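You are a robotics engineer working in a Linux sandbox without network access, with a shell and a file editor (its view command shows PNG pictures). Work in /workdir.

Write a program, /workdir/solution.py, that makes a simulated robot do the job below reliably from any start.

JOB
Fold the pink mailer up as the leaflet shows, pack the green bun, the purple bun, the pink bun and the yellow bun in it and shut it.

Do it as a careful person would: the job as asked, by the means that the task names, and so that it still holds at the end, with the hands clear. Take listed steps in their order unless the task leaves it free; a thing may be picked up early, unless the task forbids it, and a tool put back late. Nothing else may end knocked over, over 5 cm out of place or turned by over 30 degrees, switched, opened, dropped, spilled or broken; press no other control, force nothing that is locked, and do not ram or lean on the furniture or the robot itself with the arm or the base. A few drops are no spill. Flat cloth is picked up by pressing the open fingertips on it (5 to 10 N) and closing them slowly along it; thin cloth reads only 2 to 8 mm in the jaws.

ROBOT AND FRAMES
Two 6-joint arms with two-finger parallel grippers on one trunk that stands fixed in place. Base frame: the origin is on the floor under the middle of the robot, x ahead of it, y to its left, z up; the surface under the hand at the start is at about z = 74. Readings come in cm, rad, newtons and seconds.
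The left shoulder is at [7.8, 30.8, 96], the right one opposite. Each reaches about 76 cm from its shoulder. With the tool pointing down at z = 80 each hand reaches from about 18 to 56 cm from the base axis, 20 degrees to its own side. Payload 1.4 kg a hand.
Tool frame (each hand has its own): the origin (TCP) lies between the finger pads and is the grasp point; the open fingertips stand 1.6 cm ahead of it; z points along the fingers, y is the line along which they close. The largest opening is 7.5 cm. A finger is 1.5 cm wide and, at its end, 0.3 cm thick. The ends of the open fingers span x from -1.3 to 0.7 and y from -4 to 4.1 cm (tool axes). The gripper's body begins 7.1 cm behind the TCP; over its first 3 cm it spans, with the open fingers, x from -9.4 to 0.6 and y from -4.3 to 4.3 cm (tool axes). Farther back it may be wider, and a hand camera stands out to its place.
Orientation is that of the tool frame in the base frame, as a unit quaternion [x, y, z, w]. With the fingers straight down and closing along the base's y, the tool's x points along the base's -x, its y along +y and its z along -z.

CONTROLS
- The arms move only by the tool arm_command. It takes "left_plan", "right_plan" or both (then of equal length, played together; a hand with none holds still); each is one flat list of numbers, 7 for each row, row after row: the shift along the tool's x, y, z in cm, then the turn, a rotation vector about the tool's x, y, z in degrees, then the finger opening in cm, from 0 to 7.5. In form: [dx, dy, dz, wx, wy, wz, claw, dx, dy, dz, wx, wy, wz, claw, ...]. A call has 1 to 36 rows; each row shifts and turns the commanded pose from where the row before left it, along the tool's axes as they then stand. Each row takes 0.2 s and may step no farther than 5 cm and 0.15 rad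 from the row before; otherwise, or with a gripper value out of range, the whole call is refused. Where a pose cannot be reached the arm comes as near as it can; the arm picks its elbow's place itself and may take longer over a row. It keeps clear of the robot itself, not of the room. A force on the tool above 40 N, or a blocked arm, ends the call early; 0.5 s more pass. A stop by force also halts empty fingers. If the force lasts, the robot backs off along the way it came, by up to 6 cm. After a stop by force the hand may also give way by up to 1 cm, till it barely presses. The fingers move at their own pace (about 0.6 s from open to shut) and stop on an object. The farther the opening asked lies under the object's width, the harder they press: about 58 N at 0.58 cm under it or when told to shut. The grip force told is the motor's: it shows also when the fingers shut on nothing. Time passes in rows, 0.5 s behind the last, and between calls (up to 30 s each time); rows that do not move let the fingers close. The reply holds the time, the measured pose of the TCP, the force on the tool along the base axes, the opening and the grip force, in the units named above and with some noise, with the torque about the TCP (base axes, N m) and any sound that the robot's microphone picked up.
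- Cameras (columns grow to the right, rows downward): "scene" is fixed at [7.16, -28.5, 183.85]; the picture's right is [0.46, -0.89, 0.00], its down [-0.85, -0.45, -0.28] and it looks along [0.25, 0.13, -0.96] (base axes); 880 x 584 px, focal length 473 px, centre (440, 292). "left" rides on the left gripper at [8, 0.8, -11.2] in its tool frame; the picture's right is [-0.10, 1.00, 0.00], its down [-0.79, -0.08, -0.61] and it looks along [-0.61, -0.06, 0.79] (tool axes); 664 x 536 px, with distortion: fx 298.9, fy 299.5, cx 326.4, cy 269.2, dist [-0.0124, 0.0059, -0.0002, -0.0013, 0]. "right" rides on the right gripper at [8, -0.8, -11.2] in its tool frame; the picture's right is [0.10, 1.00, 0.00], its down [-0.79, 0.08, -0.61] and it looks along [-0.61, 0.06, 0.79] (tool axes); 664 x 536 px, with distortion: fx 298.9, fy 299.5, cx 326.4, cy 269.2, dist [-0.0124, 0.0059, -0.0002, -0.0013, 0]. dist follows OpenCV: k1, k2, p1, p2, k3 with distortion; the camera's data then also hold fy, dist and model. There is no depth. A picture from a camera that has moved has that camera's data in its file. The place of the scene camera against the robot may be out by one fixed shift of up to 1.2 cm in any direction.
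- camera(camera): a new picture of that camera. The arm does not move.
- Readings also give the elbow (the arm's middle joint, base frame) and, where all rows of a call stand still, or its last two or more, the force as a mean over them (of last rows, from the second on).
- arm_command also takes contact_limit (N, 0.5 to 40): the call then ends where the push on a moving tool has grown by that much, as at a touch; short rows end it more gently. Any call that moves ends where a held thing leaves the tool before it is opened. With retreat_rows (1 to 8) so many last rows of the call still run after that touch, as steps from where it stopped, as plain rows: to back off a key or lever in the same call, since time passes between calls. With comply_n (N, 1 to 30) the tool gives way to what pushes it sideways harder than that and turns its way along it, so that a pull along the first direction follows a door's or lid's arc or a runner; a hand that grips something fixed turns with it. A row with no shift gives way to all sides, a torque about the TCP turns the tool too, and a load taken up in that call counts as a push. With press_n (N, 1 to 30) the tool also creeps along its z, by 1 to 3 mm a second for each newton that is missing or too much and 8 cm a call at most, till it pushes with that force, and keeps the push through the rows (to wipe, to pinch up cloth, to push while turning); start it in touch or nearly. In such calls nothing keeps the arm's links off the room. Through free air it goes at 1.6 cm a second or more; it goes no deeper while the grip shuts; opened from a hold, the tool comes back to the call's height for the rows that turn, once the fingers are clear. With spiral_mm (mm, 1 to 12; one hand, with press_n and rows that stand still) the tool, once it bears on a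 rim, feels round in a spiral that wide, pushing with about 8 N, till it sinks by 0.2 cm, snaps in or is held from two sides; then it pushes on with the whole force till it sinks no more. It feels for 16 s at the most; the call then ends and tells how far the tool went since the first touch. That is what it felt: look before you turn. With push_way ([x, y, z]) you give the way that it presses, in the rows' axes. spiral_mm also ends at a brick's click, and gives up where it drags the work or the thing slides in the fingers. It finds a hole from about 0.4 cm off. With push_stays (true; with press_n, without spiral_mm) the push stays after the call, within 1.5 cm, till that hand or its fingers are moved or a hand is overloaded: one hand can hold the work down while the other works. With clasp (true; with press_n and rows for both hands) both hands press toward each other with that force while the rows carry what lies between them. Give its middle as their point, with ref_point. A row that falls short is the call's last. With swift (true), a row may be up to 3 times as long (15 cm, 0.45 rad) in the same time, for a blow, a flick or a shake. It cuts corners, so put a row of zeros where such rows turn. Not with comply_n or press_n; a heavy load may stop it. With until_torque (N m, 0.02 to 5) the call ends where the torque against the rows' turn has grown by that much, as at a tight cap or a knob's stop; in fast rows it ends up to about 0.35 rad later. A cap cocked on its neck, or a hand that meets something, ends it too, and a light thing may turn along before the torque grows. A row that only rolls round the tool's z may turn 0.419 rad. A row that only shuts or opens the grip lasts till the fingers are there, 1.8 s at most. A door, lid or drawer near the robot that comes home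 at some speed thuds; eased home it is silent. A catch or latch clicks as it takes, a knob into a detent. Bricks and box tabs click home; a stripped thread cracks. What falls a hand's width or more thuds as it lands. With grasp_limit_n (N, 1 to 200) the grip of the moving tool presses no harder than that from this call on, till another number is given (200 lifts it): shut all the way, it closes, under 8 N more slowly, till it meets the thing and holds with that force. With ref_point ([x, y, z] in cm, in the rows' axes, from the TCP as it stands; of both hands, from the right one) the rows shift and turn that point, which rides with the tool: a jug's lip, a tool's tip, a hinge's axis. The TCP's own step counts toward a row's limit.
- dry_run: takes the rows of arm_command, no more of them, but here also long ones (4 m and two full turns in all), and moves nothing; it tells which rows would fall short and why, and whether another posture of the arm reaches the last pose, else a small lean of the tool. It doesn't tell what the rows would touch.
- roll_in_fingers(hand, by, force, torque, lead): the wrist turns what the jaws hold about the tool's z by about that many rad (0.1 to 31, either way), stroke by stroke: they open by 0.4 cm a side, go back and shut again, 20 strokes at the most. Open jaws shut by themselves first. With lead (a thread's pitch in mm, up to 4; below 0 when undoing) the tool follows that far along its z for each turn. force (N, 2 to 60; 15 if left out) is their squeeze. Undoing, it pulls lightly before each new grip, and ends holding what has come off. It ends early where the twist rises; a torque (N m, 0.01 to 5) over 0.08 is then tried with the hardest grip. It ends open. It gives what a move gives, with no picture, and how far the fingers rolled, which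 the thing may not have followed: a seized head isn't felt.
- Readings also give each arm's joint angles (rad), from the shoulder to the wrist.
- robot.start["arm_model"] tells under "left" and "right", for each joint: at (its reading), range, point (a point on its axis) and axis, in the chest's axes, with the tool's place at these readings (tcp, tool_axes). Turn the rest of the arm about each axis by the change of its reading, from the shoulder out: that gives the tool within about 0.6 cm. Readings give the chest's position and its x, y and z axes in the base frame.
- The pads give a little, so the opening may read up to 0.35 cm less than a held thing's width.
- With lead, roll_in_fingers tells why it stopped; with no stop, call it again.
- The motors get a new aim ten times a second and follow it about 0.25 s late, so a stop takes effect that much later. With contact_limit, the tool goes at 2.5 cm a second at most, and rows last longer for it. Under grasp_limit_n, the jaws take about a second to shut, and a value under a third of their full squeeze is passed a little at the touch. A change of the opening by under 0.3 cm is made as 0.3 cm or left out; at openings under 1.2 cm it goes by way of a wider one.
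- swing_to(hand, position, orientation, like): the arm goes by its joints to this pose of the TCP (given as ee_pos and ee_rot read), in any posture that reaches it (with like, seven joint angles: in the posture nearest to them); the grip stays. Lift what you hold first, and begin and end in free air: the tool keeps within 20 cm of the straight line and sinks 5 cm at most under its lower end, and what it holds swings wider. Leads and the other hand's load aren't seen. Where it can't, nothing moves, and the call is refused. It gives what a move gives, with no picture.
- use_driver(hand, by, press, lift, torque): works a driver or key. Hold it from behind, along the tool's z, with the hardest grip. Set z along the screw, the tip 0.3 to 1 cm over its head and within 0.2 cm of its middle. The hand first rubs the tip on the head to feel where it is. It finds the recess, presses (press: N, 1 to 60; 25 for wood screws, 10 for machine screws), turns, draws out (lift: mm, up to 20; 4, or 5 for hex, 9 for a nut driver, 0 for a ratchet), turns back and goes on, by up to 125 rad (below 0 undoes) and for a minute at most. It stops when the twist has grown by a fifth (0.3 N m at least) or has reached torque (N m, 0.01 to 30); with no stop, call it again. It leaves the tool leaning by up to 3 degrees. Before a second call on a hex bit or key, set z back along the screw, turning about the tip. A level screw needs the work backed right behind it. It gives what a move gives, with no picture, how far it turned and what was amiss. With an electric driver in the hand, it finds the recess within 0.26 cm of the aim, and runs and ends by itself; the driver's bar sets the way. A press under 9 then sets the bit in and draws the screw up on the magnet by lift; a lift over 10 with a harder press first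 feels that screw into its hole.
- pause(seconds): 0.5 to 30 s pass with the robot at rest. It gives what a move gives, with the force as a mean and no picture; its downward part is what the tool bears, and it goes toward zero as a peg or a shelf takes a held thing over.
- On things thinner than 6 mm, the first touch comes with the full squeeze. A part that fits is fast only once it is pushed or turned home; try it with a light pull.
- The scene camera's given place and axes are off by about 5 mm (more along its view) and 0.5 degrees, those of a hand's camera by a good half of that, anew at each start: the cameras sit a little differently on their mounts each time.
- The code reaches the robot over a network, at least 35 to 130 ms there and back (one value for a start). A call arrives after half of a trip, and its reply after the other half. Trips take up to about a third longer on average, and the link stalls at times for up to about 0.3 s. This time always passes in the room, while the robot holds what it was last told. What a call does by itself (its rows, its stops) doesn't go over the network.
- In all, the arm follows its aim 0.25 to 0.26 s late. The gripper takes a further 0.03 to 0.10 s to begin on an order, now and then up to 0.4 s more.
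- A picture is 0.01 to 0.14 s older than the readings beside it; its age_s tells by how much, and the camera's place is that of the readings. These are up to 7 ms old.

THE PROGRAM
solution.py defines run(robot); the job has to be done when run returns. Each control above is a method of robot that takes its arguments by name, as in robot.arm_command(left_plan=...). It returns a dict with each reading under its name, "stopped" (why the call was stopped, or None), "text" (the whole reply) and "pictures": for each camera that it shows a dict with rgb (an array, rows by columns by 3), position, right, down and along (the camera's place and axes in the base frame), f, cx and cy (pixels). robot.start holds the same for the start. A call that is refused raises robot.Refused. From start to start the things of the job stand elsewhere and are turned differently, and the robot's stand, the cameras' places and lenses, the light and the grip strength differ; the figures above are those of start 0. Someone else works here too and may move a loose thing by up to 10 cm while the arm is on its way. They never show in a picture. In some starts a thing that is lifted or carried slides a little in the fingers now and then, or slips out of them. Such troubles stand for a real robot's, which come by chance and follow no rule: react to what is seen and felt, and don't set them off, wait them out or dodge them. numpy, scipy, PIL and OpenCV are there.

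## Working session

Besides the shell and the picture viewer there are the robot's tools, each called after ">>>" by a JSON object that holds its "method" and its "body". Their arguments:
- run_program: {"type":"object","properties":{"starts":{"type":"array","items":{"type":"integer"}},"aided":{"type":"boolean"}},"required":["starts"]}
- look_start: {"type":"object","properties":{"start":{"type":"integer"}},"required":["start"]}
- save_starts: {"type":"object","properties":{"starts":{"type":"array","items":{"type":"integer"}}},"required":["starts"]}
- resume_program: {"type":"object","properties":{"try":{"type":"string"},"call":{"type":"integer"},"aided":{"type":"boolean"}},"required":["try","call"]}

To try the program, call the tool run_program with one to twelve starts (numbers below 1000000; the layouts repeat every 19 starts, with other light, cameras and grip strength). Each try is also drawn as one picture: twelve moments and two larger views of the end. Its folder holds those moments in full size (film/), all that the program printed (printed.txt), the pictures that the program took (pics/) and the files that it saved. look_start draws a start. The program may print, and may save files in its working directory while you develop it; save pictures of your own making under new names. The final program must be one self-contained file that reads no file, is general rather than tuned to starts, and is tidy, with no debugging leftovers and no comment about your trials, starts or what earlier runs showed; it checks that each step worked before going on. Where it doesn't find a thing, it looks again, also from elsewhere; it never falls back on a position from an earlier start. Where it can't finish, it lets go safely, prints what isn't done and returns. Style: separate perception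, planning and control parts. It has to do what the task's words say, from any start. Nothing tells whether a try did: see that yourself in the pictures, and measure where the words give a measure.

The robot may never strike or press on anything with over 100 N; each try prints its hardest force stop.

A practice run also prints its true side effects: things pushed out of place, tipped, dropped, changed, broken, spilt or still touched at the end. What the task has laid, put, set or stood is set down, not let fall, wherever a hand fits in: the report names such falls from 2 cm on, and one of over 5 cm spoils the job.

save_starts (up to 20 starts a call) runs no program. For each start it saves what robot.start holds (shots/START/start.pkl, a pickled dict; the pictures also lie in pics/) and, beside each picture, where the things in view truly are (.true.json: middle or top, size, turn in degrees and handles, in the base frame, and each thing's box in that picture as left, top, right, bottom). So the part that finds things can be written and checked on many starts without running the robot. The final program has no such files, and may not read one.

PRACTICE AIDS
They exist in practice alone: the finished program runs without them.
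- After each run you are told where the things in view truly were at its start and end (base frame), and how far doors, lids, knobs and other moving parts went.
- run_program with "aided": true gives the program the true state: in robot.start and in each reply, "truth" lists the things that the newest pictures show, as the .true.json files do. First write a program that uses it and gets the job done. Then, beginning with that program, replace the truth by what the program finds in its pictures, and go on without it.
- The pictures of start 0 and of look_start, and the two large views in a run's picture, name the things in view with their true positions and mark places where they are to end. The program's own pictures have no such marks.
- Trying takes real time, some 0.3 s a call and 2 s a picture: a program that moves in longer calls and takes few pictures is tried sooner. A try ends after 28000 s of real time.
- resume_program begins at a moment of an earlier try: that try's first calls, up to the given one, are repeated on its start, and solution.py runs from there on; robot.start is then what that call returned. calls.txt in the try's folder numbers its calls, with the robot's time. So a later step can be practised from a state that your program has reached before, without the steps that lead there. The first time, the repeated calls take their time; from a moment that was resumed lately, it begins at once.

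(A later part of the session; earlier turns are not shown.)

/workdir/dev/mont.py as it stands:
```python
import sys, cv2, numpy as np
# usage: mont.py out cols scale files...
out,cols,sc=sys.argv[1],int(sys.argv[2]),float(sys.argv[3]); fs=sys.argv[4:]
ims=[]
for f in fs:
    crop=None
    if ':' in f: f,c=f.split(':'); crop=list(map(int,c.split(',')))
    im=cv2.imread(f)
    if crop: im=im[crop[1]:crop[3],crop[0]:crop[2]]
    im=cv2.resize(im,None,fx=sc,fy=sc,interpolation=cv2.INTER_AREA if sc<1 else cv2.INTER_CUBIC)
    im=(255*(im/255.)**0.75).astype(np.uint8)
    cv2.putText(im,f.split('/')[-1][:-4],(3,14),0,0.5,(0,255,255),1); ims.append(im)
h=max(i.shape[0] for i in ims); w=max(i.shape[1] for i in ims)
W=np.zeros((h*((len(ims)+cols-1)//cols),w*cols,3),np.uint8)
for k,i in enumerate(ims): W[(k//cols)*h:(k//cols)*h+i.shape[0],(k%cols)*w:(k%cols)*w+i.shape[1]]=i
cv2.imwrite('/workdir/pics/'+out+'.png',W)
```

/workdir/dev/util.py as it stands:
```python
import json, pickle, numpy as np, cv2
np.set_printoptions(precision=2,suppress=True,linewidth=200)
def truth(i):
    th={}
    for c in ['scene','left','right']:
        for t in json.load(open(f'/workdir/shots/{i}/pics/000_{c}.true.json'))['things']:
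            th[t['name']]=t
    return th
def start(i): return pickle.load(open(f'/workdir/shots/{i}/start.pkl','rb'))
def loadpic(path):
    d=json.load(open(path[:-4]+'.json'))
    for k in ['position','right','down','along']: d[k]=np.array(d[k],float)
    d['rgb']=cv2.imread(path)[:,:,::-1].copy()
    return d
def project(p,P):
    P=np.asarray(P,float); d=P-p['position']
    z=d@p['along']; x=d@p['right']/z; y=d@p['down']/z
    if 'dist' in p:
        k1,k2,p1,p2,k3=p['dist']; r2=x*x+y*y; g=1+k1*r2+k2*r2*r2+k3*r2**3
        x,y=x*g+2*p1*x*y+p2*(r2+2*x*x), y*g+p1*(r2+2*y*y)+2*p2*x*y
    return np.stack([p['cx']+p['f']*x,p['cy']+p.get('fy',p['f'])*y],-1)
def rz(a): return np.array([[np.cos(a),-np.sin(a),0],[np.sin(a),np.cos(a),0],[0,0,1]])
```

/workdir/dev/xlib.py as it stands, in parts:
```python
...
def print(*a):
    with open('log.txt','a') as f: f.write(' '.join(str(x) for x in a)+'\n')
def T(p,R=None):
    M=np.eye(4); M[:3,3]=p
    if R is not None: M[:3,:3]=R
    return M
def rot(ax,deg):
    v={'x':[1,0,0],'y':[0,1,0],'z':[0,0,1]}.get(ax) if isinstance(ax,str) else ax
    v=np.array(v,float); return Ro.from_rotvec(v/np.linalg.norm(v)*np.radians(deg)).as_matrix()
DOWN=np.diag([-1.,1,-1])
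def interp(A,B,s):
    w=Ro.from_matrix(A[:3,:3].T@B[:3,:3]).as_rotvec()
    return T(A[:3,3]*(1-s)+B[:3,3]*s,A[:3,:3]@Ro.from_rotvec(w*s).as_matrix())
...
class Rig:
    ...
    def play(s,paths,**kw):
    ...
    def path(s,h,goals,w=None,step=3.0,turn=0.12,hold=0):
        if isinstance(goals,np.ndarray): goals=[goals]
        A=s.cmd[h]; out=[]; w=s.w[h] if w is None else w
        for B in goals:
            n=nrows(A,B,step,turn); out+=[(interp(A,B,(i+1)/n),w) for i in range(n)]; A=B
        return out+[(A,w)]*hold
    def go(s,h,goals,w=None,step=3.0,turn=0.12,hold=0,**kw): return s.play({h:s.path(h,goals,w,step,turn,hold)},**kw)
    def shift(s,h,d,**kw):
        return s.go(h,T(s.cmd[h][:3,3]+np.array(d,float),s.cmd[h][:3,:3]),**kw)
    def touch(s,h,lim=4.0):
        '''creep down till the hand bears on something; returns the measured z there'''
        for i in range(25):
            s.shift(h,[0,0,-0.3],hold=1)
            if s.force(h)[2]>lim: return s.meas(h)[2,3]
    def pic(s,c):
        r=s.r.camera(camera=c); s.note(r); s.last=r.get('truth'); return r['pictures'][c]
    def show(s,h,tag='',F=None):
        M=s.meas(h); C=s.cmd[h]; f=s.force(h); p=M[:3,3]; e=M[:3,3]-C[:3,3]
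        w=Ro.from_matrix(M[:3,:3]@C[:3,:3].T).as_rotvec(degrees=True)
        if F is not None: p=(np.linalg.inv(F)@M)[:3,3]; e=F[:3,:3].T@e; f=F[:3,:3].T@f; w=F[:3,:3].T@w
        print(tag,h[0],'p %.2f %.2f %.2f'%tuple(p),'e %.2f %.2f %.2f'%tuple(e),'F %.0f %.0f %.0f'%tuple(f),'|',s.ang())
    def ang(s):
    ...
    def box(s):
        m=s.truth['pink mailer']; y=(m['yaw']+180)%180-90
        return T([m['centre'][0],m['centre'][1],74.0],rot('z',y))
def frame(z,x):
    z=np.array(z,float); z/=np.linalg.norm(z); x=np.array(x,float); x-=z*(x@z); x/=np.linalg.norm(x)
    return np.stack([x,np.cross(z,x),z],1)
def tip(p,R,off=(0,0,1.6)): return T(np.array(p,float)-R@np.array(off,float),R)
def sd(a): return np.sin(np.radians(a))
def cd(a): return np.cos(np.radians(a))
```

View /workdir/pics/m.png

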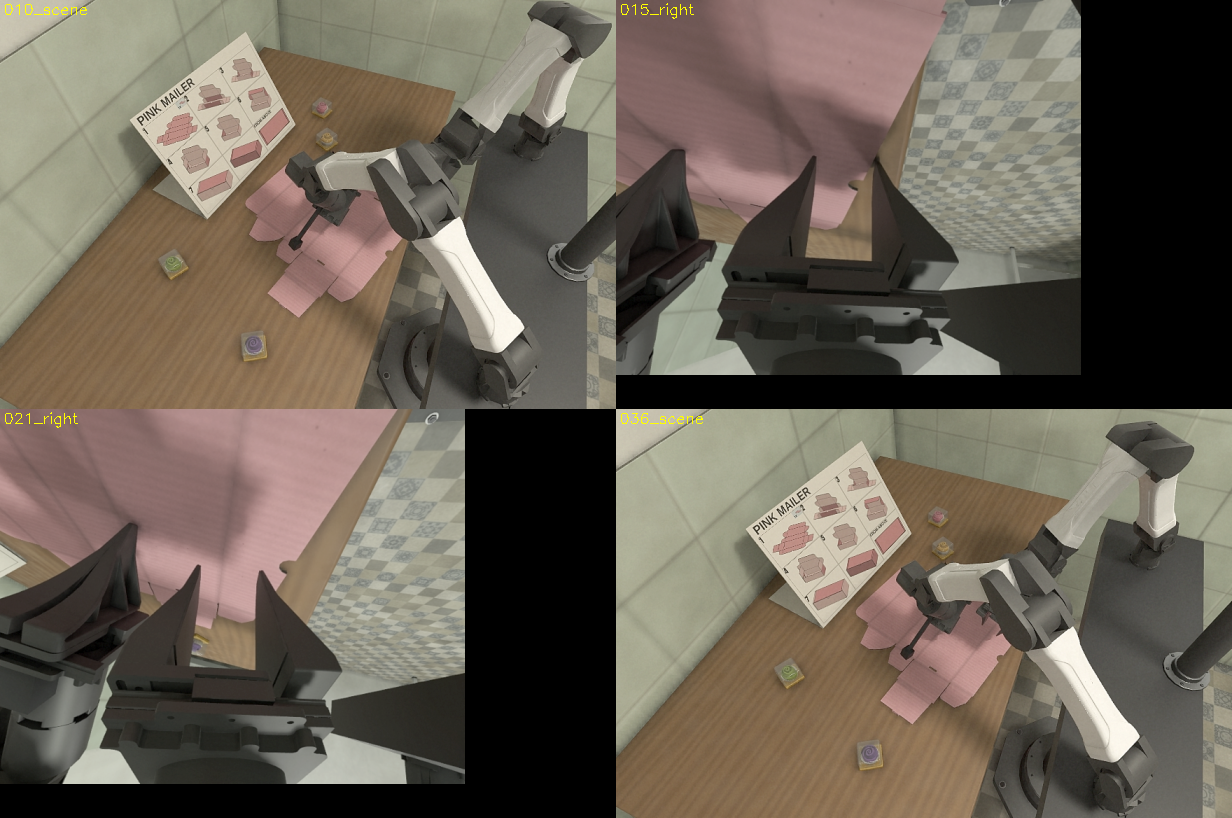

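```bash
cd /workdir; cat > solution.py <<'E'
import sys; sys.path.insert(0,'/workdir/dev')
from xlib import *
def run(robot):
    g=Rig(robot); F=g.box()
    RL=rot('x',-20)@rot('z',-20)@DOWN
    def R2(e): return frame([0,cd(e),-sd(e)],[-1,0,0])
    R=R2(78); off=(0,-2.5,1.6); X=-2.8
    g.play({'left':g.path('left',[F@tip([0,9,8],RL),F@tip([0,9,1.5],RL)],w=0,hold=2),
            'right':g.path('right',F@tip([-2.8,-28,8],R,off),w=5)})
    g.touch('left'); g.shift('left',[0,0,-0.4],hold=2)
    g.pic('scene')
    g.go('right',F@tip([X,-27.5,0.8],R,off),step=1.5)
    z0=g.touch('right',3)-(F@tip([0,0,0],R,off))[2,3]; print('z0',z0)
    y=-23.9
    g.go('right',F@tip([X,y,z0-0.05],R,off),step=0.3,hold=1)
    for z in [3,5,7]:
        g.go('right',F@tip([X,y+13-np.sqrt(169-z*z),z+z0],R,off),step=0.3,hold=1); g.show('right',str(z),F)
    for y,z in [(-20,7),(-18,6.5),(-16,5.5)]:
        g.go('right',F@tip([X,y,z],R,off),step=0.5,hold=1); g.show('right',str((y,z)),F)
    g.pic('scene')
    for y,z in [(-15,5),(-13,5),(-11.5,4.5),(-10,4),(-8.5,3)]:
        g.go('right',F@tip([X,y,z],R,off),step=0.5,hold=2); g.show('right',str((y,z)),F)
        g.go('right',F@tip([X,y-4,z],R,off),step=0.5,hold=2); g.show('right','   back',F)
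    g.pic('scene')
    for t in [2,10,30]:
        g.st=robot.pause(seconds=t); g.show('right','wait %d'%t,F)
E
```

```text
(no output)
```

>>> {"method": "run_program", "body": {"starts": [13], "aided": true}}

```text
start 13: the program ran to its end; ended at 102 s after 34 calls; force stops 0; side effects: bun mailer is still touched; picture: runs/010_start13/film.png
truly, at the start (base frame, cm): pink mailer middle [31.5, 1.4, 74.1], turned -74.0 degrees; green bun middle [34.7, 26.3, 76.0], turned -165.0 degrees; pink mailer inside top [31.9, 1.5, 74.3], turned -74.0 degrees; purple bun middle [43.8, 34.7, 76.0], turned -28.0 degrees; pink bun middle [61.8, -26.4, 76.0], turned -8.0 degrees; yellow bun middle [49.9, -32.2, 76.0], turned -12.0 degrees; pink mailer right outer wall middle [35.9, -14.0, 74.1], turned to -0.0 degrees (shut 90.0, open 0.0); pink mailer right front ear middle [27.7, -15.1, 74.1], turned to -0.0 degrees (shut 90.0, open 0.0); pink mailer right wall top middle [36.9, -17.4, 74.1], turned to -0.0 degrees (shut 90.0, open 0.0); pink mailer right back ear middle [43.4, -10.6, 74.1], turned to 0.0 degrees (shut 90.0, open 0.0); pink mailer right inner wall middle [37.8, -20.6, 74.1], turned to -0.0 degrees (shut 90.0, open 0.0); pink mailer front wall middle [23.6, -0.9, 74.1], turned to 0.0 degrees (shut 90.0, open 0.0); pink mailer left outer wall middle [27.1, 16.7, 74.1], turned to -0.0 degrees (shut 90.0, open 0.0); pink mailer left back ear middle [35.3, 17.8, 74.1], turned to 0.0 degrees (shut 90.0, open 0.0); pink mailer left wall top middle [26.2, 20.1, 74.1], turned to -0.0 degrees (shut 90.0, open 0.0); pink mailer back wall middle [39.5, 3.6, 74.1], turned to -0.0 degrees (shut 90.0, open 0.0)
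truly, at the end (base frame, cm): pink mailer middle [31.5, 1.0, 74.1], turned -74.0 degrees; green bun middle [34.7, 26.3, 76.0], turned -165.0 degrees; pink mailer inside top [31.9, 1.2, 74.3], turned -74.0 degrees; purple bun middle [43.8, 34.7, 76.0], turned -28.0 degrees; pink bun middle [61.8, -26.4, 76.0], turned -8.0 degrees; yellow bun middle [49.9, -32.2, 76.0], turned -12.0 degrees; pink mailer left outer wall middle [27.0, 16.4, 74.2], turned to 0.1 degrees (shut 90.0, open 0.0); pink mailer right outer wall middle [35.9, -14.3, 74.2], turned to 0.4 degrees (shut 90.0, open 0.0); pink mailer right front ear middle [27.7, -15.4, 74.2], turned to -0.0 degrees (shut 90.0, open 0.0); pink mailer left back ear middle [35.2, 17.5, 74.2], turned to 0.0 degrees (shut 90.0, open 0.0); pink mailer left wall top middle [26.0, 19.8, 74.2], turned to -0.0 degrees (shut 90.0, open 0.0); pink mailer left front ear middle [19.5, 12.9, 74.2], turned to 0.0 degrees (shut 90.0, open 0.0); pink mailer right wall top middle [36.9, -17.7, 74.2], turned to 1.2 degrees (shut 90.0, open 0.0); pink mailer left inner wall middle [25.1, 23.0, 74.2], turned to -0.0 degrees (shut 90.0, open 0.0); pink mailer right back ear middle [43.4, -10.9, 74.2], turned to -0.0 degrees (shut 90.0, open 0.0); pink mailer front wall middle [23.5, -1.3, 74.2], turned to 0.0 degrees (shut 90.0, open 0.0)
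truly, parts that move: pink mailer right outer wall turns from 90 (shut) to 0 (open) degrees: -0 at the start, -0 to 10.4 on the way, 0.4 at the end; pink mailer right front ear turns from 90 (shut) to 0 (open) degrees: -0 at the start, -0 to -0 on the way, -0 at the end; pink mailer right wall top turns from 90 (shut) to 0 (open) degrees: -0 at the start, -0 to 11.7 on the way, 1.2 at the end; pink mailer right back ear turns from 90 (shut) to 0 (open) degrees: 0 at the start, 0 to 0 on the way, -0 at the end; pink mailer right inner wall turns from 90 (shut) to 0 (open) degrees: -0 at the start, -0.5 to 10.9 on the way, -0.5 at the end; pink mailer front wall turns from 90 (shut) to 0 (open) degrees: 0 at the start, 0 to 0 on the way, 0 at the end; pink mailer left outer wall turns from 90 (shut) to 0 (open) degrees: -0 at the start, -0 to 0.1 on the way, 0.1 at the end; pink mailer left back ear turns from 90 (shut) to 0 (open) degrees: 0 at the start, 0 to 0 on the way, 0 at the end
```

```bash
cd /workdir; d=$(ls -d runs/* | tail -1); cut -c1-160 $d/log.txt | head -30; python3 dev/mont.py m 2 0.7 $(ls $d/pics/*.png | tail -n +5)
```

```text
z0 -0.11481538821848858
3 r p -2.88 -22.80 4.57 e -0.08 -1.36 -0.40 F -1 -4 -0 | riw=6 row=5 rwt=6
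5 r p -2.83 -22.03 6.69 e -0.03 -1.25 -0.28 F -1 -3 0 | riw=11 row=10 rwt=12
7 r p -2.81 -19.97 8.79 e -0.01 -0.23 -0.18 F 1 -0 -1 | rwt=1
(-20, 7) r p -2.85 -18.12 8.97 e -0.05 -0.23 -0.11 F 0 -1 -1 | rwt=1
(-18, 6.5) r p -2.85 -16.11 8.60 e -0.05 -0.22 0.02 F -1 -1 0 | rwt=1
(-16, 5.5) r p -2.78 -13.92 7.63 e 0.02 -0.04 0.05 F 1 -1 1 | rwt=1
(-15, 5) r p -2.87 -13.10 7.16 e -0.07 -0.21 0.08 F -0 -0 1 | rwt=1
   back r p -2.73 -17.00 6.91 e 0.07 -0.11 -0.17 F 1 0 -0 | rwt=1
(-13, 5) r p -2.81 -11.07 7.20 e -0.01 -0.19 0.12 F -1 0 0 | rwt=1
   back r p -2.83 -14.95 6.99 e -0.03 -0.06 -0.09 F 1 0 -1 | rwt=1
(-11.5, 4.5) r p -2.91 -9.50 6.54 e -0.11 -0.11 -0.04 F -1 -0 0 | rwt=1
   back r p -2.79 -13.44 6.40 e 0.01 -0.05 -0.18 F 0 0 -0 | rwt=1
(-10, 4) r p -2.84 -7.92 5.98 e -0.04 -0.04 -0.10 F -1 -0 0 | rwt=1
   back r p -2.75 -11.76 5.85 e 0.05 0.13 -0.23 F 1 1 -1 | rwt=1
(-8.5, 3) r p -3.00 -6.38 4.99 e -0.20 0.01 -0.09 F -0 -0 0 | rwt=1
   back r p -2.90 -10.38 4.78 e -0.10 0.01 -0.30 F 1 0 -1 | rwt=1
wait 2 r p -2.90 -10.38 4.78 e -0.10 0.01 -0.30 F 1 0 -0 | rwt=1
wait 10 r p -2.91 -10.40 4.79 e -0.11 -0.01 -0.29 F 0 0 -0 | rwt=1
wait 30 r p -2.89 -10.41 4.82 e -0.09 -0.02 -0.26 F 0 0 -0 | rwt=1
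```

```bash
cd /workdir; cat > dev/kin.py <<'E'
import numpy as np
from scipy.spatial.transform import Rotation as Ro
SIDE={'left':1,'right':-1}
LO=np.array([-2.583,-1.536,0.035,-1.536,0.035,-2.059]); HI=np.array([3.019,2.059,3.054,1.536,3.107,2.059])
def _r(i,a):
    c,s=np.cos(a),np.sin(a); M=np.eye(4); j,k=(i+1)%3,(i+2)%3
    M[j,j]=M[k,k]=c; M[k,j]=s; M[j,k]=-s; return M
def _t(x,y,z):
    M=np.eye(4); M[:3,3]=x,y,z; return M
def frames(h,q):
    s=SIDE[h]
    A=_t(6,30*s,96)@_r(2,-s*q[0])
    B=A@_t(2,0,0)@_r(1,q[1])
    C=B@_t(0,0,26.4)@_r(1,q[2])
    D=C@_t(-6,0,24.5)@_r(1,q[3])
    E=D@_t(0,0,7.4)@_r(0,-s*(q[4]-np.pi/2))
    G=E@_r(2,-s*q[5])
    return [A,B,C,D,E,G,G@_t(4.45,0,16.6)]
def fk(h,q): return frames(h,q)[-1]
def ik(h,M):
    s=SIDE[h]; R=M[:3,:3]; W=M[:3,3]-R@[4.45,0,16.6]-[6,30*s,96]
    az=np.arctan2(W[1],W[0]); L=_r(2,-az)[:3,:3]@R; z=L[:,2]
    pitch=np.arctan2(z[0],z[2])%(2*np.pi); yaw=-np.arcsin(z[1])
    K=(_r(1,pitch)@_r(0,yaw))[:3,:3].T@L; roll=np.arctan2(K[1,0],K[0,0])
    u=np.hypot(W[0],W[1])-2-7.4*np.sin(pitch); v=W[2]-7.4*np.cos(pitch)
    l1,l2,o=26.4,np.hypot(6,24.5),np.arctan2(6,24.5)
    c=(u*u+v*v-l1*l1-l2*l2)/(2*l1*l2)
    if abs(c)>1: return None
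    e=np.arccos(c); q2=np.arctan2(u,v)-np.arctan2(l2*np.sin(e),l1+l2*np.cos(e))
    return np.array([-s*az,q2,e+o,pitch-q2-e-o,np.pi/2-s*yaw,-s*roll])
def margin(q): return -1 if q is None else min((q-LO).min(),(HI-q).min())
def q6(st,h): return np.array(st[h+'_joint angles'])[[0,1,3,4,5,6]]
E
python3 - <<'E'
import sys; sys.path.insert(0,'/workdir/dev')
from util import *; from kin import *
for i in [0,3,9]:
  s=start(i)
  for h in SIDE:
    m=s['arm_model'][h]; q=np.array(m['at'])[[0,1,3,4,5,6]]; M=fk(h,q)
    print(h,M[:3,3]-np.array(m['tcp'])-[0,0,96],np.abs(M[:3,:3].T-np.array(m['tool_axes'])).max().round(4),np.abs(ik(h,M)-q).max().round(5))
E
cat > solution.py <<'E'
import sys; sys.path.insert(0,'/workdir/dev')
from xlib import *
from kin import *
def run(robot):
    g=Rig(robot); F=g.box(); rng=np.random.default_rng(1); data=[]
    home={h:T([28,40*SIDE[h],98],DOWN) for h in H}
    g.play({h:g.path(h,home[h],w=7.5) for h in H})
    for h in H:
        s=SIDE[h]; n=0
        while n<22:
            p=np.array([rng.uniform(-4,10),s*rng.uniform(-4,20),rng.uniform(5,16)])
            R=frame([rng.uniform(-.3,.5),-s*rng.uniform(-.2,.9),-1],rot('z',rng.uniform(-10,100)*-s)@[-1,0,0])
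            M=F@T(p,R)
            if margin(ik(h,M))<0.1 or M[0,3]<27 or M[0,3]>47: continue
            if min(margin(ik(h,interp(g.cmd[h],M,t))) for t in np.linspace(0,1,8))<0.02: continue
            n+=1
            g.go(h,M,w=[7.5,0,4][n%3],hold=2)
            pic=g.pic(h); data.append(dict(h=h,st={k:v for k,v in g.st.items() if k!='pictures'},pic=pic,cmd=g.cmd[h]))
        g.go(h,[T(g.cmd[h][:3,3]+[0,0,8],g.cmd[h][:3,:3]),home[h]])
    data.append(dict(h='scene',pic=g.pic('scene'),st=dict(truth=g.last)))
    pickle.dump(data,open('cal.pkl','wb'))
E
```

```text
left [-0.05 -0.    0.03] 0.0002 0.0
right [-0.05 -0.    0.02] 0.0001 0.0
left [-0.05 -0.01  0.03] 0.0001 0.0
right [-0.05  0.    0.03] 0.0001 0.0
left [-0.05  0.    0.03] 0.0002 0.0
right [-0.04 -0.    0.02] 0.0001 0.0
```

>>> {"method": "run_program", "body": {"starts": [10,13], "aided": true}}

```text
start 10: the program ran to its end; ended at 131 s after 92 calls; force stops 0; side effects: none; picture: runs/011_start10/film.png
truly, at the start (base frame, cm): pink mailer middle [41.0, 1.7, 74.1], turned -106.0 degrees; green bun middle [75.7, 27.8, 76.0], turned 62.0 degrees; pink mailer inside top [41.4, 1.6, 74.3], turned -106.0 degrees; purple bun middle [49.6, 37.4, 76.0], turned -148.0 degrees; pink bun middle [64.3, -37.5, 76.0], turned -14.0 degrees; yellow bun middle [57.8, -24.8, 76.0], turned -115.0 degrees; pink mailer right front ear middle [29.1, -10.2, 74.1], turned to -0.0 degrees (shut 90.0, open 0.0); pink mailer right outer wall middle [36.6, -13.7, 74.1], turned to -0.0 degrees (shut 90.0, open 0.0); pink mailer right wall top middle [35.6, -17.0, 74.1], turned to -0.0 degrees (shut 90.0, open 0.0); pink mailer right inner wall middle [34.7, -20.3, 74.1], turned to -0.0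 degrees (shut 90.0, open 0.0); pink mailer front wall middle [33.1, 4.0, 74.1], turned to 0.0 degrees (shut 90.0, open 0.0); pink mailer left front ear middle [37.3, 18.1, 74.1], turned to -0.0 degrees (shut 90.0, open 0.0); pink mailer right back ear middle [44.8, -14.7, 74.1], turned to 0.0 degrees (shut 90.0, open 0.0); pink mailer left outer wall middle [45.5, 17.1, 74.1], turned to -0.0 degrees (shut 90.0, open 0.0); pink mailer back wall middle [49.0, -0.6, 74.1], turned to -0.0 degrees (shut 90.0, open 0.0); pink mailer left wall top middle [46.4, 20.4, 74.1], turned to -0.0 degrees (shut 90.0, open 0.0)
truly, at the end (base frame, cm): pink mailer middle [41.0, 1.7, 74.1], turned -106.0 degrees; green bun middle [75.7, 27.8, 76.0], turned 62.0 degrees; pink mailer inside top [41.4, 1.6, 74.3], turned -106.0 degrees; purple bun middle [49.6, 37.4, 76.0], turned -148.0 degrees; pink bun middle [64.3, -37.5, 76.0], turned -14.0 degrees; yellow bun middle [57.8, -24.8, 76.0], turned -115.0 degrees; pink mailer right inner wall middle [34.7, -20.3, 74.1], turned to -0.0 degrees (shut 90.0, open 0.0); pink mailer right wall top middle [35.6, -17.0, 74.1], turned to -0.0 degrees (shut 90.0, open 0.0); pink mailer left front ear middle [37.3, 18.1, 74.1], turned to -0.0 degrees (shut 90.0, open 0.0); pink mailer left inner wall middle [47.4, 23.7, 74.1], turned to -0.0 degrees (shut 90.0, open 0.0); pink mailer right outer wall middle [36.6, -13.7, 74.1], turned to -0.0 degrees (shut 90.0, open 0.0); pink mailer left wall top middle [46.4, 20.4, 74.1], turned to -0.0 degrees (shut 90.0, open 0.0); pink mailer right front ear middle [29.1, -10.2, 74.1], turned to -0.0 degrees (shut 90.0, open 0.0); pink mailer left outer wall middle [45.5, 17.1, 74.1], turned to -0.0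 degrees (shut 90.0, open 0.0); pink mailer right back ear middle [44.8, -14.7, 74.1], turned to 0.0 degrees (shut 90.0, open 0.0); pink mailer right lid wing middle [52.9, -16.3, 74.1], turned to 0.0 degrees (shut 90.0, open 0.0)
truly, parts that move: pink mailer right front ear turns from 90 (shut) to 0 (open) degrees: -0 at the start, -0 to -0 on the way, -0 at the end; pink mailer right outer wall turns from 90 (shut) to 0 (open) degrees: -0 at the start, -0 to -0 on the way, -0 at the end; pink mailer right wall top turns from 90 (shut) to 0 (open) degrees: -0 at the start, -0 to -0 on the way, -0 at the end; pink mailer right inner wall turns from 90 (shut) to 0 (open) degrees: -0 at the start, -0 to -0 on the way, -0 at the end; pink mailer front wall turns from 90 (shut) to 0 (open) degrees: 0 at the start, 0 to 0 on the way, 0 at the end; pink mailer left front ear turns from 90 (shut) to 0 (open) degrees: -0 at the start, -0 to -0 on the way, -0 at the end; pink mailer right back ear turns from 90 (shut) to 0 (open) degrees: 0 at the start, 0 to 0 on the way, 0 at the end; pink mailer left outer wall turns from 90 (shut) to 0 (open) degrees: -0 at the start, -0 to -0 on the way, -0 at the end

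start 13: the program ran to its end; ended at 122 s after 92 calls; force stops 0; side effects: none; picture: runs/011_start13/film.png
truly, at the start (base frame, cm): pink mailer middle [31.5, 1.4, 74.1], turned -74.0 degrees; green bun middle [34.7, 26.3, 76.0], turned -165.0 degrees; pink mailer inside top [31.9, 1.5, 74.3], turned -74.0 degrees; purple bun middle [43.8, 34.7, 76.0], turned -28.0 degrees; pink bun middle [61.8, -26.4, 76.0], turned -8.0 degrees; yellow bun middle [49.9, -32.2, 76.0], turned -12.0 degrees; pink mailer right outer wall middle [35.9, -14.0, 74.1], turned to -0.0 degrees (shut 90.0, open 0.0); pink mailer right front ear middle [27.7, -15.1, 74.1], turned to -0.0 degrees (shut 90.0, open 0.0); pink mailer right wall top middle [36.9, -17.4, 74.1], turned to -0.0 degrees (shut 90.0, open 0.0); pink mailer right back ear middle [43.4, -10.6, 74.1], turned to 0.0 degrees (shut 90.0, open 0.0); pink mailer right inner wall middle [37.8, -20.6, 74.1], turned to -0.0 degrees (shut 90.0, open 0.0); pink mailer front wall middle [23.6, -0.9, 74.1], turned to 0.0 degrees (shut 90.0, open 0.0); pink mailer left outer wall middle [27.1, 16.7, 74.1], turned to -0.0 degrees (shut 90.0, open 0.0); pink mailer left back ear middle [35.3, 17.8, 74.1], turned to 0.0 degrees (shut 90.0, open 0.0); pink mailer left wall top middle [26.2, 20.1, 74.1], turned to -0.0 degrees (shut 90.0, open 0.0); pink mailer back wall middle [39.5, 3.6, 74.1], turned to -0.0 degrees (shut 90.0, open 0.0)
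truly, at the end (base frame, cm): pink mailer middle [31.5, 1.4, 74.1], turned -74.0 degrees; green bun middle [34.7, 26.3, 76.0], turned -165.0 degrees; pink mailer inside top [31.9, 1.5, 74.3], turned -74.0 degrees; purple bun middle [43.8, 34.7, 76.0], turned -28.0 degrees; pink bun middle [61.8, -26.4, 76.0], turned -8.0 degrees; yellow bun middle [49.9, -32.2, 76.0], turned -12.0 degrees; pink mailer right back ear middle [43.4, -10.6, 74.1], turned to 0.0 degrees (shut 90.0, open 0.0); pink mailer right lid wing middle [51.2, -7.6, 74.1], turned to 0.0 degrees (shut 90.0, open 0.0); pink mailer back wall middle [39.5, 3.6, 74.1], turned to -0.0 degrees (shut 90.0, open 0.0); pink mailer right outer wall middle [35.9, -14.0, 74.1], turned to -0.0 degrees (shut 90.0, open 0.0); pink mailer lid middle [47.4, 5.9, 74.1], turned to -0.0 degrees (shut 90.0, open 0.0); pink mailer right wall top middle [36.9, -17.4, 74.1], turned to -0.0 degrees (shut 90.0, open 0.0); pink mailer right inner wall middle [37.8, -20.6, 74.1], turned to -0.0 degrees (shut 90.0, open 0.0); pink mailer tuck flap middle [54.8, 8.0, 74.1], turned to -0.0 degrees (shut 90.0, open 0.0); pink mailer right front ear middle [27.7, -15.1, 74.1], turned to -0.0 degrees (shut 90.0, open 0.0); pink mailer front wall middle [23.6, -0.9, 74.1], turned to 0.0 degrees (shut 90.0, open 0.0)
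truly, parts that move: pink mailer right outer wall turns from 90 (shut) to 0 (open) degrees: -0 at the start, -0 to -0 on the way, -0 at the end; pink mailer right front ear turns from 90 (shut) to 0 (open) degrees: -0 at the start, -0 to -0 on the way, -0 at the end; pink mailer right wall top turns from 90 (shut) to 0 (open) degrees: -0 at the start, -0 to -0 on the way, -0 at the end; pink mailer right back ear turns from 90 (shut) to 0 (open) degrees: 0 at the start, 0 to 0 on the way, 0 at the end; pink mailer right inner wall turns from 90 (shut) to 0 (open) degrees: -0 at the start, -0 to -0 on the way, -0 at the end; pink mailer front wall turns from 90 (shut) to 0 (open) degrees: 0 at the start, 0 to 0 on the way, 0 at the end; pink mailer left outer wall turns from 90 (shut) to 0 (open) degrees: -0 at the start, -0 to -0 on the way, -0 at the end; pink mailer left back ear turns from 90 (shut) to 0 (open) degrees: 0 at the start, 0 to 0 on the way, 0 at the end
```

```bash
cd /workdir; sed -i 's/4.45,0,16.6/4.40,0,16.63/g' dev/kin.py; cat > dev/flat.py <<'E'
import numpy as np, cv2
from scipy.spatial.transform import Rotation as Ro
from scipy.optimize import least_squares
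from scipy.ndimage import map_coordinates
HALF=np.array([(27.05,0),(27.05,9.3),(26.9,10.05),(26.45,10.7),(25.8,11.1),(25.05,11.25),(21.41,11.25),(21.41,11.7),(20.8,11.7),(18.8,17.1),(15.9,17.1),(14.2,15.9),(12.8,14.4),(11.9,13.0),(11.6,11.8),(11.43,11.8),(11.43,12.5),(11.25,12.5),(11.2,14.9),(9.8,17.2),(5.85,17.2),(5.45,16.8),(5.45,12.6),(5.3,12.6),(5.3,19.15),(4.9,19.15),(4.9,19.8),(4.55,25.95),(1.05,25.95),(0.75,26.3),(-0.75,26.3),(-1.05,25.95),(-4.55,25.95),(-4.9,19.8),(-4.9,19.15),(-5.3,19.15),(-5.3,12.6),(-5.45,12.6),(-5.45,16.8),(-5.85,17.2),(-9.8,17.2),(-11.2,14.9),(-11.25,12.5),(-11.42,12.5),(-11.42,1.0),(-11.03,.92),(-10.7,.7),(-10.5,.38),(-10.42,0)])
def outline(half=HALF): return np.vstack([half,half[-2:0:-1]*[1,-1]])
RES=20
def sdf(half=HALF):
    m=np.zeros((70*RES,70*RES),np.uint8)
    f=lambda P:np.round((np.array(P)[:,::-1]+[35,27])*RES*16).astype(np.int32)
    cv2.fillPoly(m,[f(outline(half))],1,shift=4)
    for s in(1,-1): cv2.fillPoly(m,[f([(-1.05,11.98*s),(1.05,11.98*s),(1.05,12.42*s),(-1.05,12.42*s)])],0,shift=4)
    d=lambda a:cv2.distanceTransform(a,cv2.DIST_L2,cv2.DIST_MASK_PRECISE)
    return (np.where(m,-d(m)+.5,d(1-m)-.5)+0.5)/RES
SDF=sdf()
def camT(p):
    M=np.eye(4); R=np.stack([p['right'],p['down'],p['along']],1); U,_,V=np.linalg.svd(R); M[:3,:3]=U@V; M[:3,3]=p['position']; return M
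def rays(p,uv):
    K=np.array([[p['f'],0,p['cx']],[0,p.get('fy',p['f']),p['cy']],[0,0,1.]])
    n=cv2.undistortPoints(np.asarray(uv,float).reshape(-1,1,2),K,np.array(p.get('dist',[0]*5),float))[:,0]
    return np.c_[n,np.ones(len(n))]
def chroma(rgb):
    L=np.log(cv2.GaussianBlur(rgb.astype(np.float32),(0,0),0.8)+6)
    return L[...,0]-L[...,1],L[...,2]-L[...,1],L.mean(2)
def onplane(C,r,z=0.3):
    d=r@C[:3,:3].T; t=(z-C[2,3])/np.minimum(d[:,2],-0.05); return C[:3,3]+d*t[:,None],t
def look(P,S=SDF): return map_coordinates(S,[(P[:,0]+27)*RES,(P[:,1]+35)*RES],order=1,mode='nearest')
def edges(p,C):
    a,b,l=chroma(p['rgb']); h,w=a.shape
    v,u=np.mgrid[4:h:8,4:w:8].reshape(2,-1); P,t=onplane(C,rays(p,np.c_[u,v]))
    k=(look(P)<-2)&(a[v,u]>np.percentile(a[v,u][look(P)<-2],70)-0.1)
    a0,b0,l0=[np.median(x[v[k],u[k]]) for x in(a,b,l)]
    m=((np.hypot(a-a0,b-b0)<0.14)&(l>l0-0.6)).astype(np.uint8)
    m=cv2.morphologyEx(m,cv2.MORPH_OPEN,np.ones((3,3)))
    n,lab,st,_=cv2.connectedComponentsWithStats(m); m=np.isin(lab,1+np.where(st[1:,4]>3000)[0]).astype(np.uint8)
    E=np.vstack([c[:,0] for c in cv2.findContours(m,cv2.RETR_LIST,cv2.CHAIN_APPROX_NONE)[0] if len(c)>12]).astype(float)
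    E=E[(E[:,0]>4)&(E[:,0]<w-5)&(E[:,1]>4)&(E[:,1]<h-5)]
    s=cv2.GaussianBlur(m.astype(np.float32),(0,0),1.5); gy,gx=np.gradient(s); i=E.astype(int)
    N=-np.c_[gx[i[:,1],i[:,0]],gy[i[:,1],i[:,0]]]; N/=np.linalg.norm(N,axis=1)[:,None]+1e-9
    ts=np.arange(-3,3.01,.25); Q=E[:,None]+ts[None,:,None]*N[:,None]
    B=cv2.GaussianBlur(p['rgb'][...,2].astype(np.float32)+p['rgb'][...,0],(0,0),0.7)
    pr=map_coordinates(B,[Q[...,1],Q[...,0]],order=1); g=np.maximum(pr[:,:-2]-pr[:,2:],0)**3+1e-6
    E=E+N*((g*ts[1:-1]).sum(1)/g.sum(1))[:,None]
    O=E+5*N; oa,ob,ol=[map_coordinates(x,[O[:,1],O[:,0]],order=1,mode='nearest') for x in(a,b,l)]
    grey=(oa<a0-0.15)&(ol<l0-0.45)
    return E[~grey],m
def move(C,x):
    M=C.copy(); M[:3,:3]=Ro.from_rotvec(x[3:]*0.02).as_matrix()@C[:3,:3]; M[:3,3]+=x[:3]; return M
def fit(p,C,E,S=SDF):
    r=rays(p,E); x=np.zeros(6)
    def res(x,w):
        P,t=onplane(move(C,x),r); return np.r_[look(P,S)*p['f']/t,x*w]
    for sc,w in[(10,8),(4,2),(1.5,.3),(0.7,.1)]:
        o=least_squares(res,x,loss='cauchy',f_scale=sc,args=(w,),diff_step=None); x=o.x
    e=res(x,0)[:-6]; return move(C,x),np.mean(abs(e)<1),np.median(abs(e))
def trueF(th):
    m=th['pink mailer']; c=np.array(m['centre'][:2]); a=np.radians((m['yaw']+180)%180-90)
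    loc={'right outer wall':(0,-16),'right wall top':(0,-19.48),'right inner wall':(0,-22.87),'right front ear':(-8.16,-14.75),'right back ear':(8.16,-14.75),'right lid wing':(16.47,-13.95),'back wall':(8.29,0),'front wall':(-8.29,0),'lid':(16.46,0),'tuck flap':(24.23,0)}
    loc.update({k.replace('right','left'):(v[0],-v[1]) for k,v in loc.items() if 'right' in k})
    A=[(0,0)]+[v for k,v in loc.items() if 'pink mailer '+k in th]; B=[c]+[th['pink mailer '+k]['centre'][:2] for k in loc if 'pink mailer '+k in th]
    A=np.array(A)@[1,1j]; B=np.array(B)@[1,1j]; r=np.sum((B-B.mean())*np.conj(A-A.mean())); r/=abs(r); t=B.mean()-r*A.mean()
    M=np.eye(4); M[:2,:2]=[[r.real,-r.imag],[r.imag,r.real]]; M[:3,3]=t.real,t.imag,74; return M
E
cat > dev/cal1.py <<'E'
import sys; sys.path.insert(0,'/workdir/dev')
from util import *; from kin import *; from flat import *
for run in sys.argv[1:]:
    D=pickle.load(open(f'/workdir/runs/{run}/cal.pkl','rb'))
    F=trueF({t['name']:t for d in D for t in d['st']['truth']}); out=[]
    for k,d in enumerate(D):
        p=d['pic']; C=np.linalg.inv(F)@camT(p); E,m=edges(p,C); C2,q,e=fit(p,C,E)
        o=dict(h=d['h'],C=F@C2,C0=camT(p),q=q,E=E,F=F,pic={a:b for a,b in p.items() if a!='rgb'})
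        if d['h']!='scene':
            h=d['h']; M=np.eye(4); M[:3,3]=d['st'][h+'_ee_pos']; M[:3,:3]=Ro.from_quat(d['st'][h+'_ee_rot']).as_matrix()
            Mt=F@C2@np.linalg.inv(camT(p))@M; o.update(M=M,Mt=Mt,j=q6(d['st'],h),cmd=d['cmd'])
            if k%3==0: print(h[0],len(E),'%.2f %.2f'%(q,e),Mt[:3,3]-M[:3,3],Ro.from_matrix(M[:3,:3].T@Mt[:3,:3]).as_rotvec(degrees=True),'dq',np.degrees(ik(h,Mt)-ik(h,M)).round(1))
        else: print('scene',q,e,C2[:3,3]-C[:3,3])
        out.append(o)
    pickle.dump(out,open(f'/workdir/dev/fit_{run}.pkl','wb'))
E
time python3 dev/cal1.py 011_start10 011_start13
```

```text
l 1509 0.88 0.33 [ 0.08 -0.51  0.5 ] [-3.39 -3.34  3.92] dq [ 1.5 -4.3  6.4 -6.5  1.6 -2.8]
l 953 0.78 0.30 [ 0.72 -0.59 -0.26] [-4.74  0.78  6.35] dq [ 1.2 -3.6  5.5 -7.4  1.7 -2.9]
l 1043 0.12 19.94 [ 1.72  0.36 -1.13] [ 2.04 -1.81  0.68] dq [-2.6  3.4 -1.3 -2.2 -3.7 -2.5]
l 1741 0.70 0.49 [ 0.22 -0.15  0.41] [-3.46 -2.69  6.26] dq [ 1.2 -3.8  5.2 -6.3  2.  -3.1]
l 1124 0.76 0.26 [ 0.15 -1.12  1.39] [-4.78  0.69  4.6 ] dq [ 2.2 -2.7  3.  -4.9  2.6 -2.4]
l 2021 0.68 0.39 [ 0.32 -0.21  0.31] [-4.03 -2.41  4.94] dq [ 1.  -4.1  6.5 -7.1  1.7 -3. ]
l 858 0.95 0.11 [ 0.09 -1.64  0.8 ] [-4.74 -0.35  3.79] dq [ 2.3 -1.9  1.9 -4.2  2.2 -2. ]
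l 1746 0.74 0.44 [-0.12 -0.69  0.48] [-1.66 -4.44  4.62] dq [ 1.9 -3.6  5.1 -6.1  1.9 -2.7]
r 1469 0.83 0.41 [ 0.47 -0.83 -0.48] [ 3.16  0.57 -3.63] dq [-0.8  2.7 -3.7  4.   0.8 -3.7]
r 1679 0.72 0.43 [ 0.48 -0.08 -0.7 ] [-1.46  3.6  -2.27] dq [ 0.6  2.7 -4.1  4.9  2.1 -2.3]
r 1523 0.76 0.31 [ 0.58 -0.48 -0.32] [ 1.45  3.38 -2.68] dq [-0.   3.4 -4.8  4.7  1.7 -2.9]
r 1599 0.80 0.31 [ 0.53 -0.28 -0.19] [-0.17  3.8  -2.51] dq [ 0.2  4.  -5.6  5.   1.8 -2.7]
r 1544 0.81 0.34 [ 0.53 -0.72 -0.68] [ 3.38  0.76 -2.66] dq [-0.6  3.  -4.1  4.3  1.2 -3.4]
r 1868 0.71 0.42 [ 0.39  0.13 -0.75] [-2.28  3.09 -2.24] dq [ 1.1  2.9 -3.6  4.1  2.3 -1.9]
r 885 0.76 0.29 [ 0.18  0.24 -0.61] [-1.38  3.41 -1.36] dq [ 1.1  2.6 -4.4  5.   2.2 -2.2]
scene 0.9826923076923076 0.14395476180317912 [1.51 0.44 0.05]
l 1126 0.63 0.56 [-0.07  1.11 -0.34] [-0.27  3.12  1.41] dq [-2.2  1.7 -1.4  2.5 -0.7 -2.8]
l 906 0.22 6.65 [-0.62 -0.54  0.74] [-0.3   6.44 -3.67] dq [ 2.7  4.1 -7.8  8.7  4.1  5.4]
l 1361 0.57 0.58 [ 0.32  1.47 -0.39] [0.55 3.42 0.63] dq [-1.8  1.7 -1.9  3.8 -0.1 -2.6]
l 1388 0.76 0.35 [ 0.37  1.47 -0.07] [-1.25  2.91  2.1 ] dq [-2.1  1.1 -0.7  2.2  0.  -3. ]
l 1489 0.66 0.51 [0.15 1.11 0.04] [-1.51  2.91  0.06] dq [-1.1  2.9 -5.   5.7  0.2 -2. ]
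l 1233 0.51 0.94 [0.37 1.14 0.23] [0.91 2.78 0.1 ] dq [-1.2  2.9 -5.2  5.6  0.6 -2. ]
l 1458 0.59 0.48 [ 0.46  1.59 -0.06] [-0.9   3.14  0.65] dq [-1.8  1.3 -1.7  3.9  0.3 -2.8]
l 1075 0.84 0.34 [-0.26  0.74 -0.51] [-1.94  2.61  0.59] dq [-1.2  2.1 -1.8  3.1 -0.3 -2. ]
r 1691 0.77 0.42 [ 0.24 -1.15  0.15] [-2.31  1.36  1.  ] dq [-1.2  1.6 -2.8  4.1  0.8 -0.9]
r 1387 0.55 0.79 [-0.1  -1.11 -0.1 ] [ 0.22  2.43 -0.57] dq [-0.9  0.4 -0.5  2.4 -0.  -0.7]
r 644 0.55 0.59 [ 0.17 -1.42 -0.17] [-0.41  2.67  1.7 ] dq [-1.6  1.  -1.5  4.4  0.3 -1.6]
r 915 0.63 0.37 [ 0.49 -1.45  0.07] [-1.83  2.18  0.01] dq [-1.5  0.3 -0.4  2.7  0.4 -1.2]
r 926 0.91 0.22 [-0.33 -0.47  0.  ] [0.78 1.83 1.71] dq [-0.4  0.9 -1.8  3.8  0.2 -0.4]
r 1331 0.89 0.30 [-0.12 -0.51  0.39] [ 1.04  1.83 -0.05] dq [-0.4  0.8 -1.8  3.1  0.4 -0.1]
r 1677 0.71 0.39 [-0.28 -0.95 -0.28] [1.54 2.07 0.18] dq [-0.8  0.4 -0.5  2.8  0.  -0.7]
scene 0.7915006640106241 0.3390048205495689 [-0.29 -1.5   0.74]
real	0m6.412s
user	0m9.033s
sys	0m0.211s
```

```bash
cd /workdir; cat > dev/cal2.py <<'E'
import sys; sys.path.insert(0,'/workdir/dev')
from util import *; from kin import *; import flat; from flat import *
from scipy.spatial import cKDTree
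D=[o for r in['011_start10','011_start13'] for o in pickle.load(open(f'/workdir/dev/fit_{r}.pkl','rb')) if o['q']>0.5 and o['h']!='scene']
half=HALF.copy()
def segs(half,P):
    A,B=half[:-1],half[1:]; d=B-A; t=np.clip(((P[:,None]-A)*d).sum(2)/(d*d).sum(1),0,1)
    e=P[:,None]-A-t[...,None]*d; k=(e*e).sum(2).argmin(1); i=np.arange(len(P))
    n=d[k][:,::-1]*[1,-1]; n/=np.linalg.norm(n,axis=1)[:,None]
    return k,t[i,k],n,(e[i,k]*n).sum(1),np.linalg.norm(e[i,k],axis=1)
for it in range(8):
    S=sdf(half); PP=[]
    for o in D:
        Fi=np.linalg.inv(o['F']); C,q,e=fit(o['pic'],Fi@o['C'],o['E'],S); o['C']=o['F']@C; o['q']=q
        P,t=onplane(C,rays(o['pic'],o['E'])); PP.append(P[t<35,:2])
    P=np.vstack(PP); P[:,1]=abs(P[:,1]); k,t,n,e,dist=segs(half,P); g=dist<0.3
    J=np.zeros((g.sum(),len(half),2)); i=np.arange(g.sum()); w=1/np.sqrt(1+(e[g]/0.06)**2)
    J[i,k[g]]=n[g]*((1-t[g])*w)[:,None]; J[i,k[g]+1]=n[g]*(t[g]*w)[:,None]; J=J.reshape(g.sum(),-1)
    dx=np.linalg.solve(J.T@J+30*np.eye(J.shape[1]),J.T@(e[g]*w)).reshape(-1,2); dx[[0,-1],1]=0; half+=dx
    print(it,np.mean([o['q'] for o in D]),abs(dx).max())
print([tuple(map(float,x)) for x in half.round(2)])
im=np.full((28*50,41*40,3),255,np.uint8)
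im=np.full((27*36,41*36,3),255,np.uint8); f=lambda P:np.round((P+[12.5,0])*36).astype(int)
Q=f(P); ok=(Q[:,0]>=0)&(Q[:,0]<im.shape[1])&(Q[:,1]<im.shape[0]); im[Q[ok,1],Q[ok,0]]=0
cv2.polylines(im,[f(half).astype(np.int32)],False,(0,0,255),1); cv2.imwrite('/workdir/pics/m.png',im)
E
python3 dev/cal2.py
```

```text
0 0.7236680835373545 0.11106740983059803
1 0.7742892065201595 0.07271979012308326
2 0.7837896355424823 0.05285845775547688
3 0.7878166894904515 0.032379049509269904
4 0.7894687255547171 0.02571825662835216
5 0.7895965536500541 0.02229727252939775
6 0.7897107802948518 0.017754925314847757
7 0.7898145166833423 0.011959709591070978
[(27.06, 0.0), (27.05, 9.23), (26.84, 10.0), (26.4, 10.61), (25.75, 11.05), (25.01, 11.25), (21.42, 11.25), (21.36, 11.74), (20.73, 11.77), (18.85, 17.1), (15.9, 17.1), (14.19, 15.87), (12.77, 14.44), (11.97, 13.07), (11.69, 11.81), (11.47, 11.78), (11.44, 12.57), (11.24, 12.5), (11.1, 14.76), (9.66, 17.25), (5.9, 17.25), (5.51, 16.88), (5.47, 12.64), (5.27, 12.52), (5.33, 19.19), (4.87, 19.21), (4.89, 19.84), (4.61, 25.93), (1.08, 25.94), (0.92, 26.06), (-0.84, 26.06), (-1.05, 25.94), (-4.55, 25.94), (-4.86, 19.8), (-4.88, 19.2), (-5.29, 19.19), (-5.25, 12.56), (-5.45, 12.54), (-5.45, 16.85), (-5.86, 17.26), (-9.62, 17.26), (-11.06, 14.78), (-11.21, 12.49), (-11.41, 12.53), (-11.41, 1.09), (-10.94, 0.98), (-10.65, 0.75), (-10.44, 0.47), (-10.33, 0.0)]
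```

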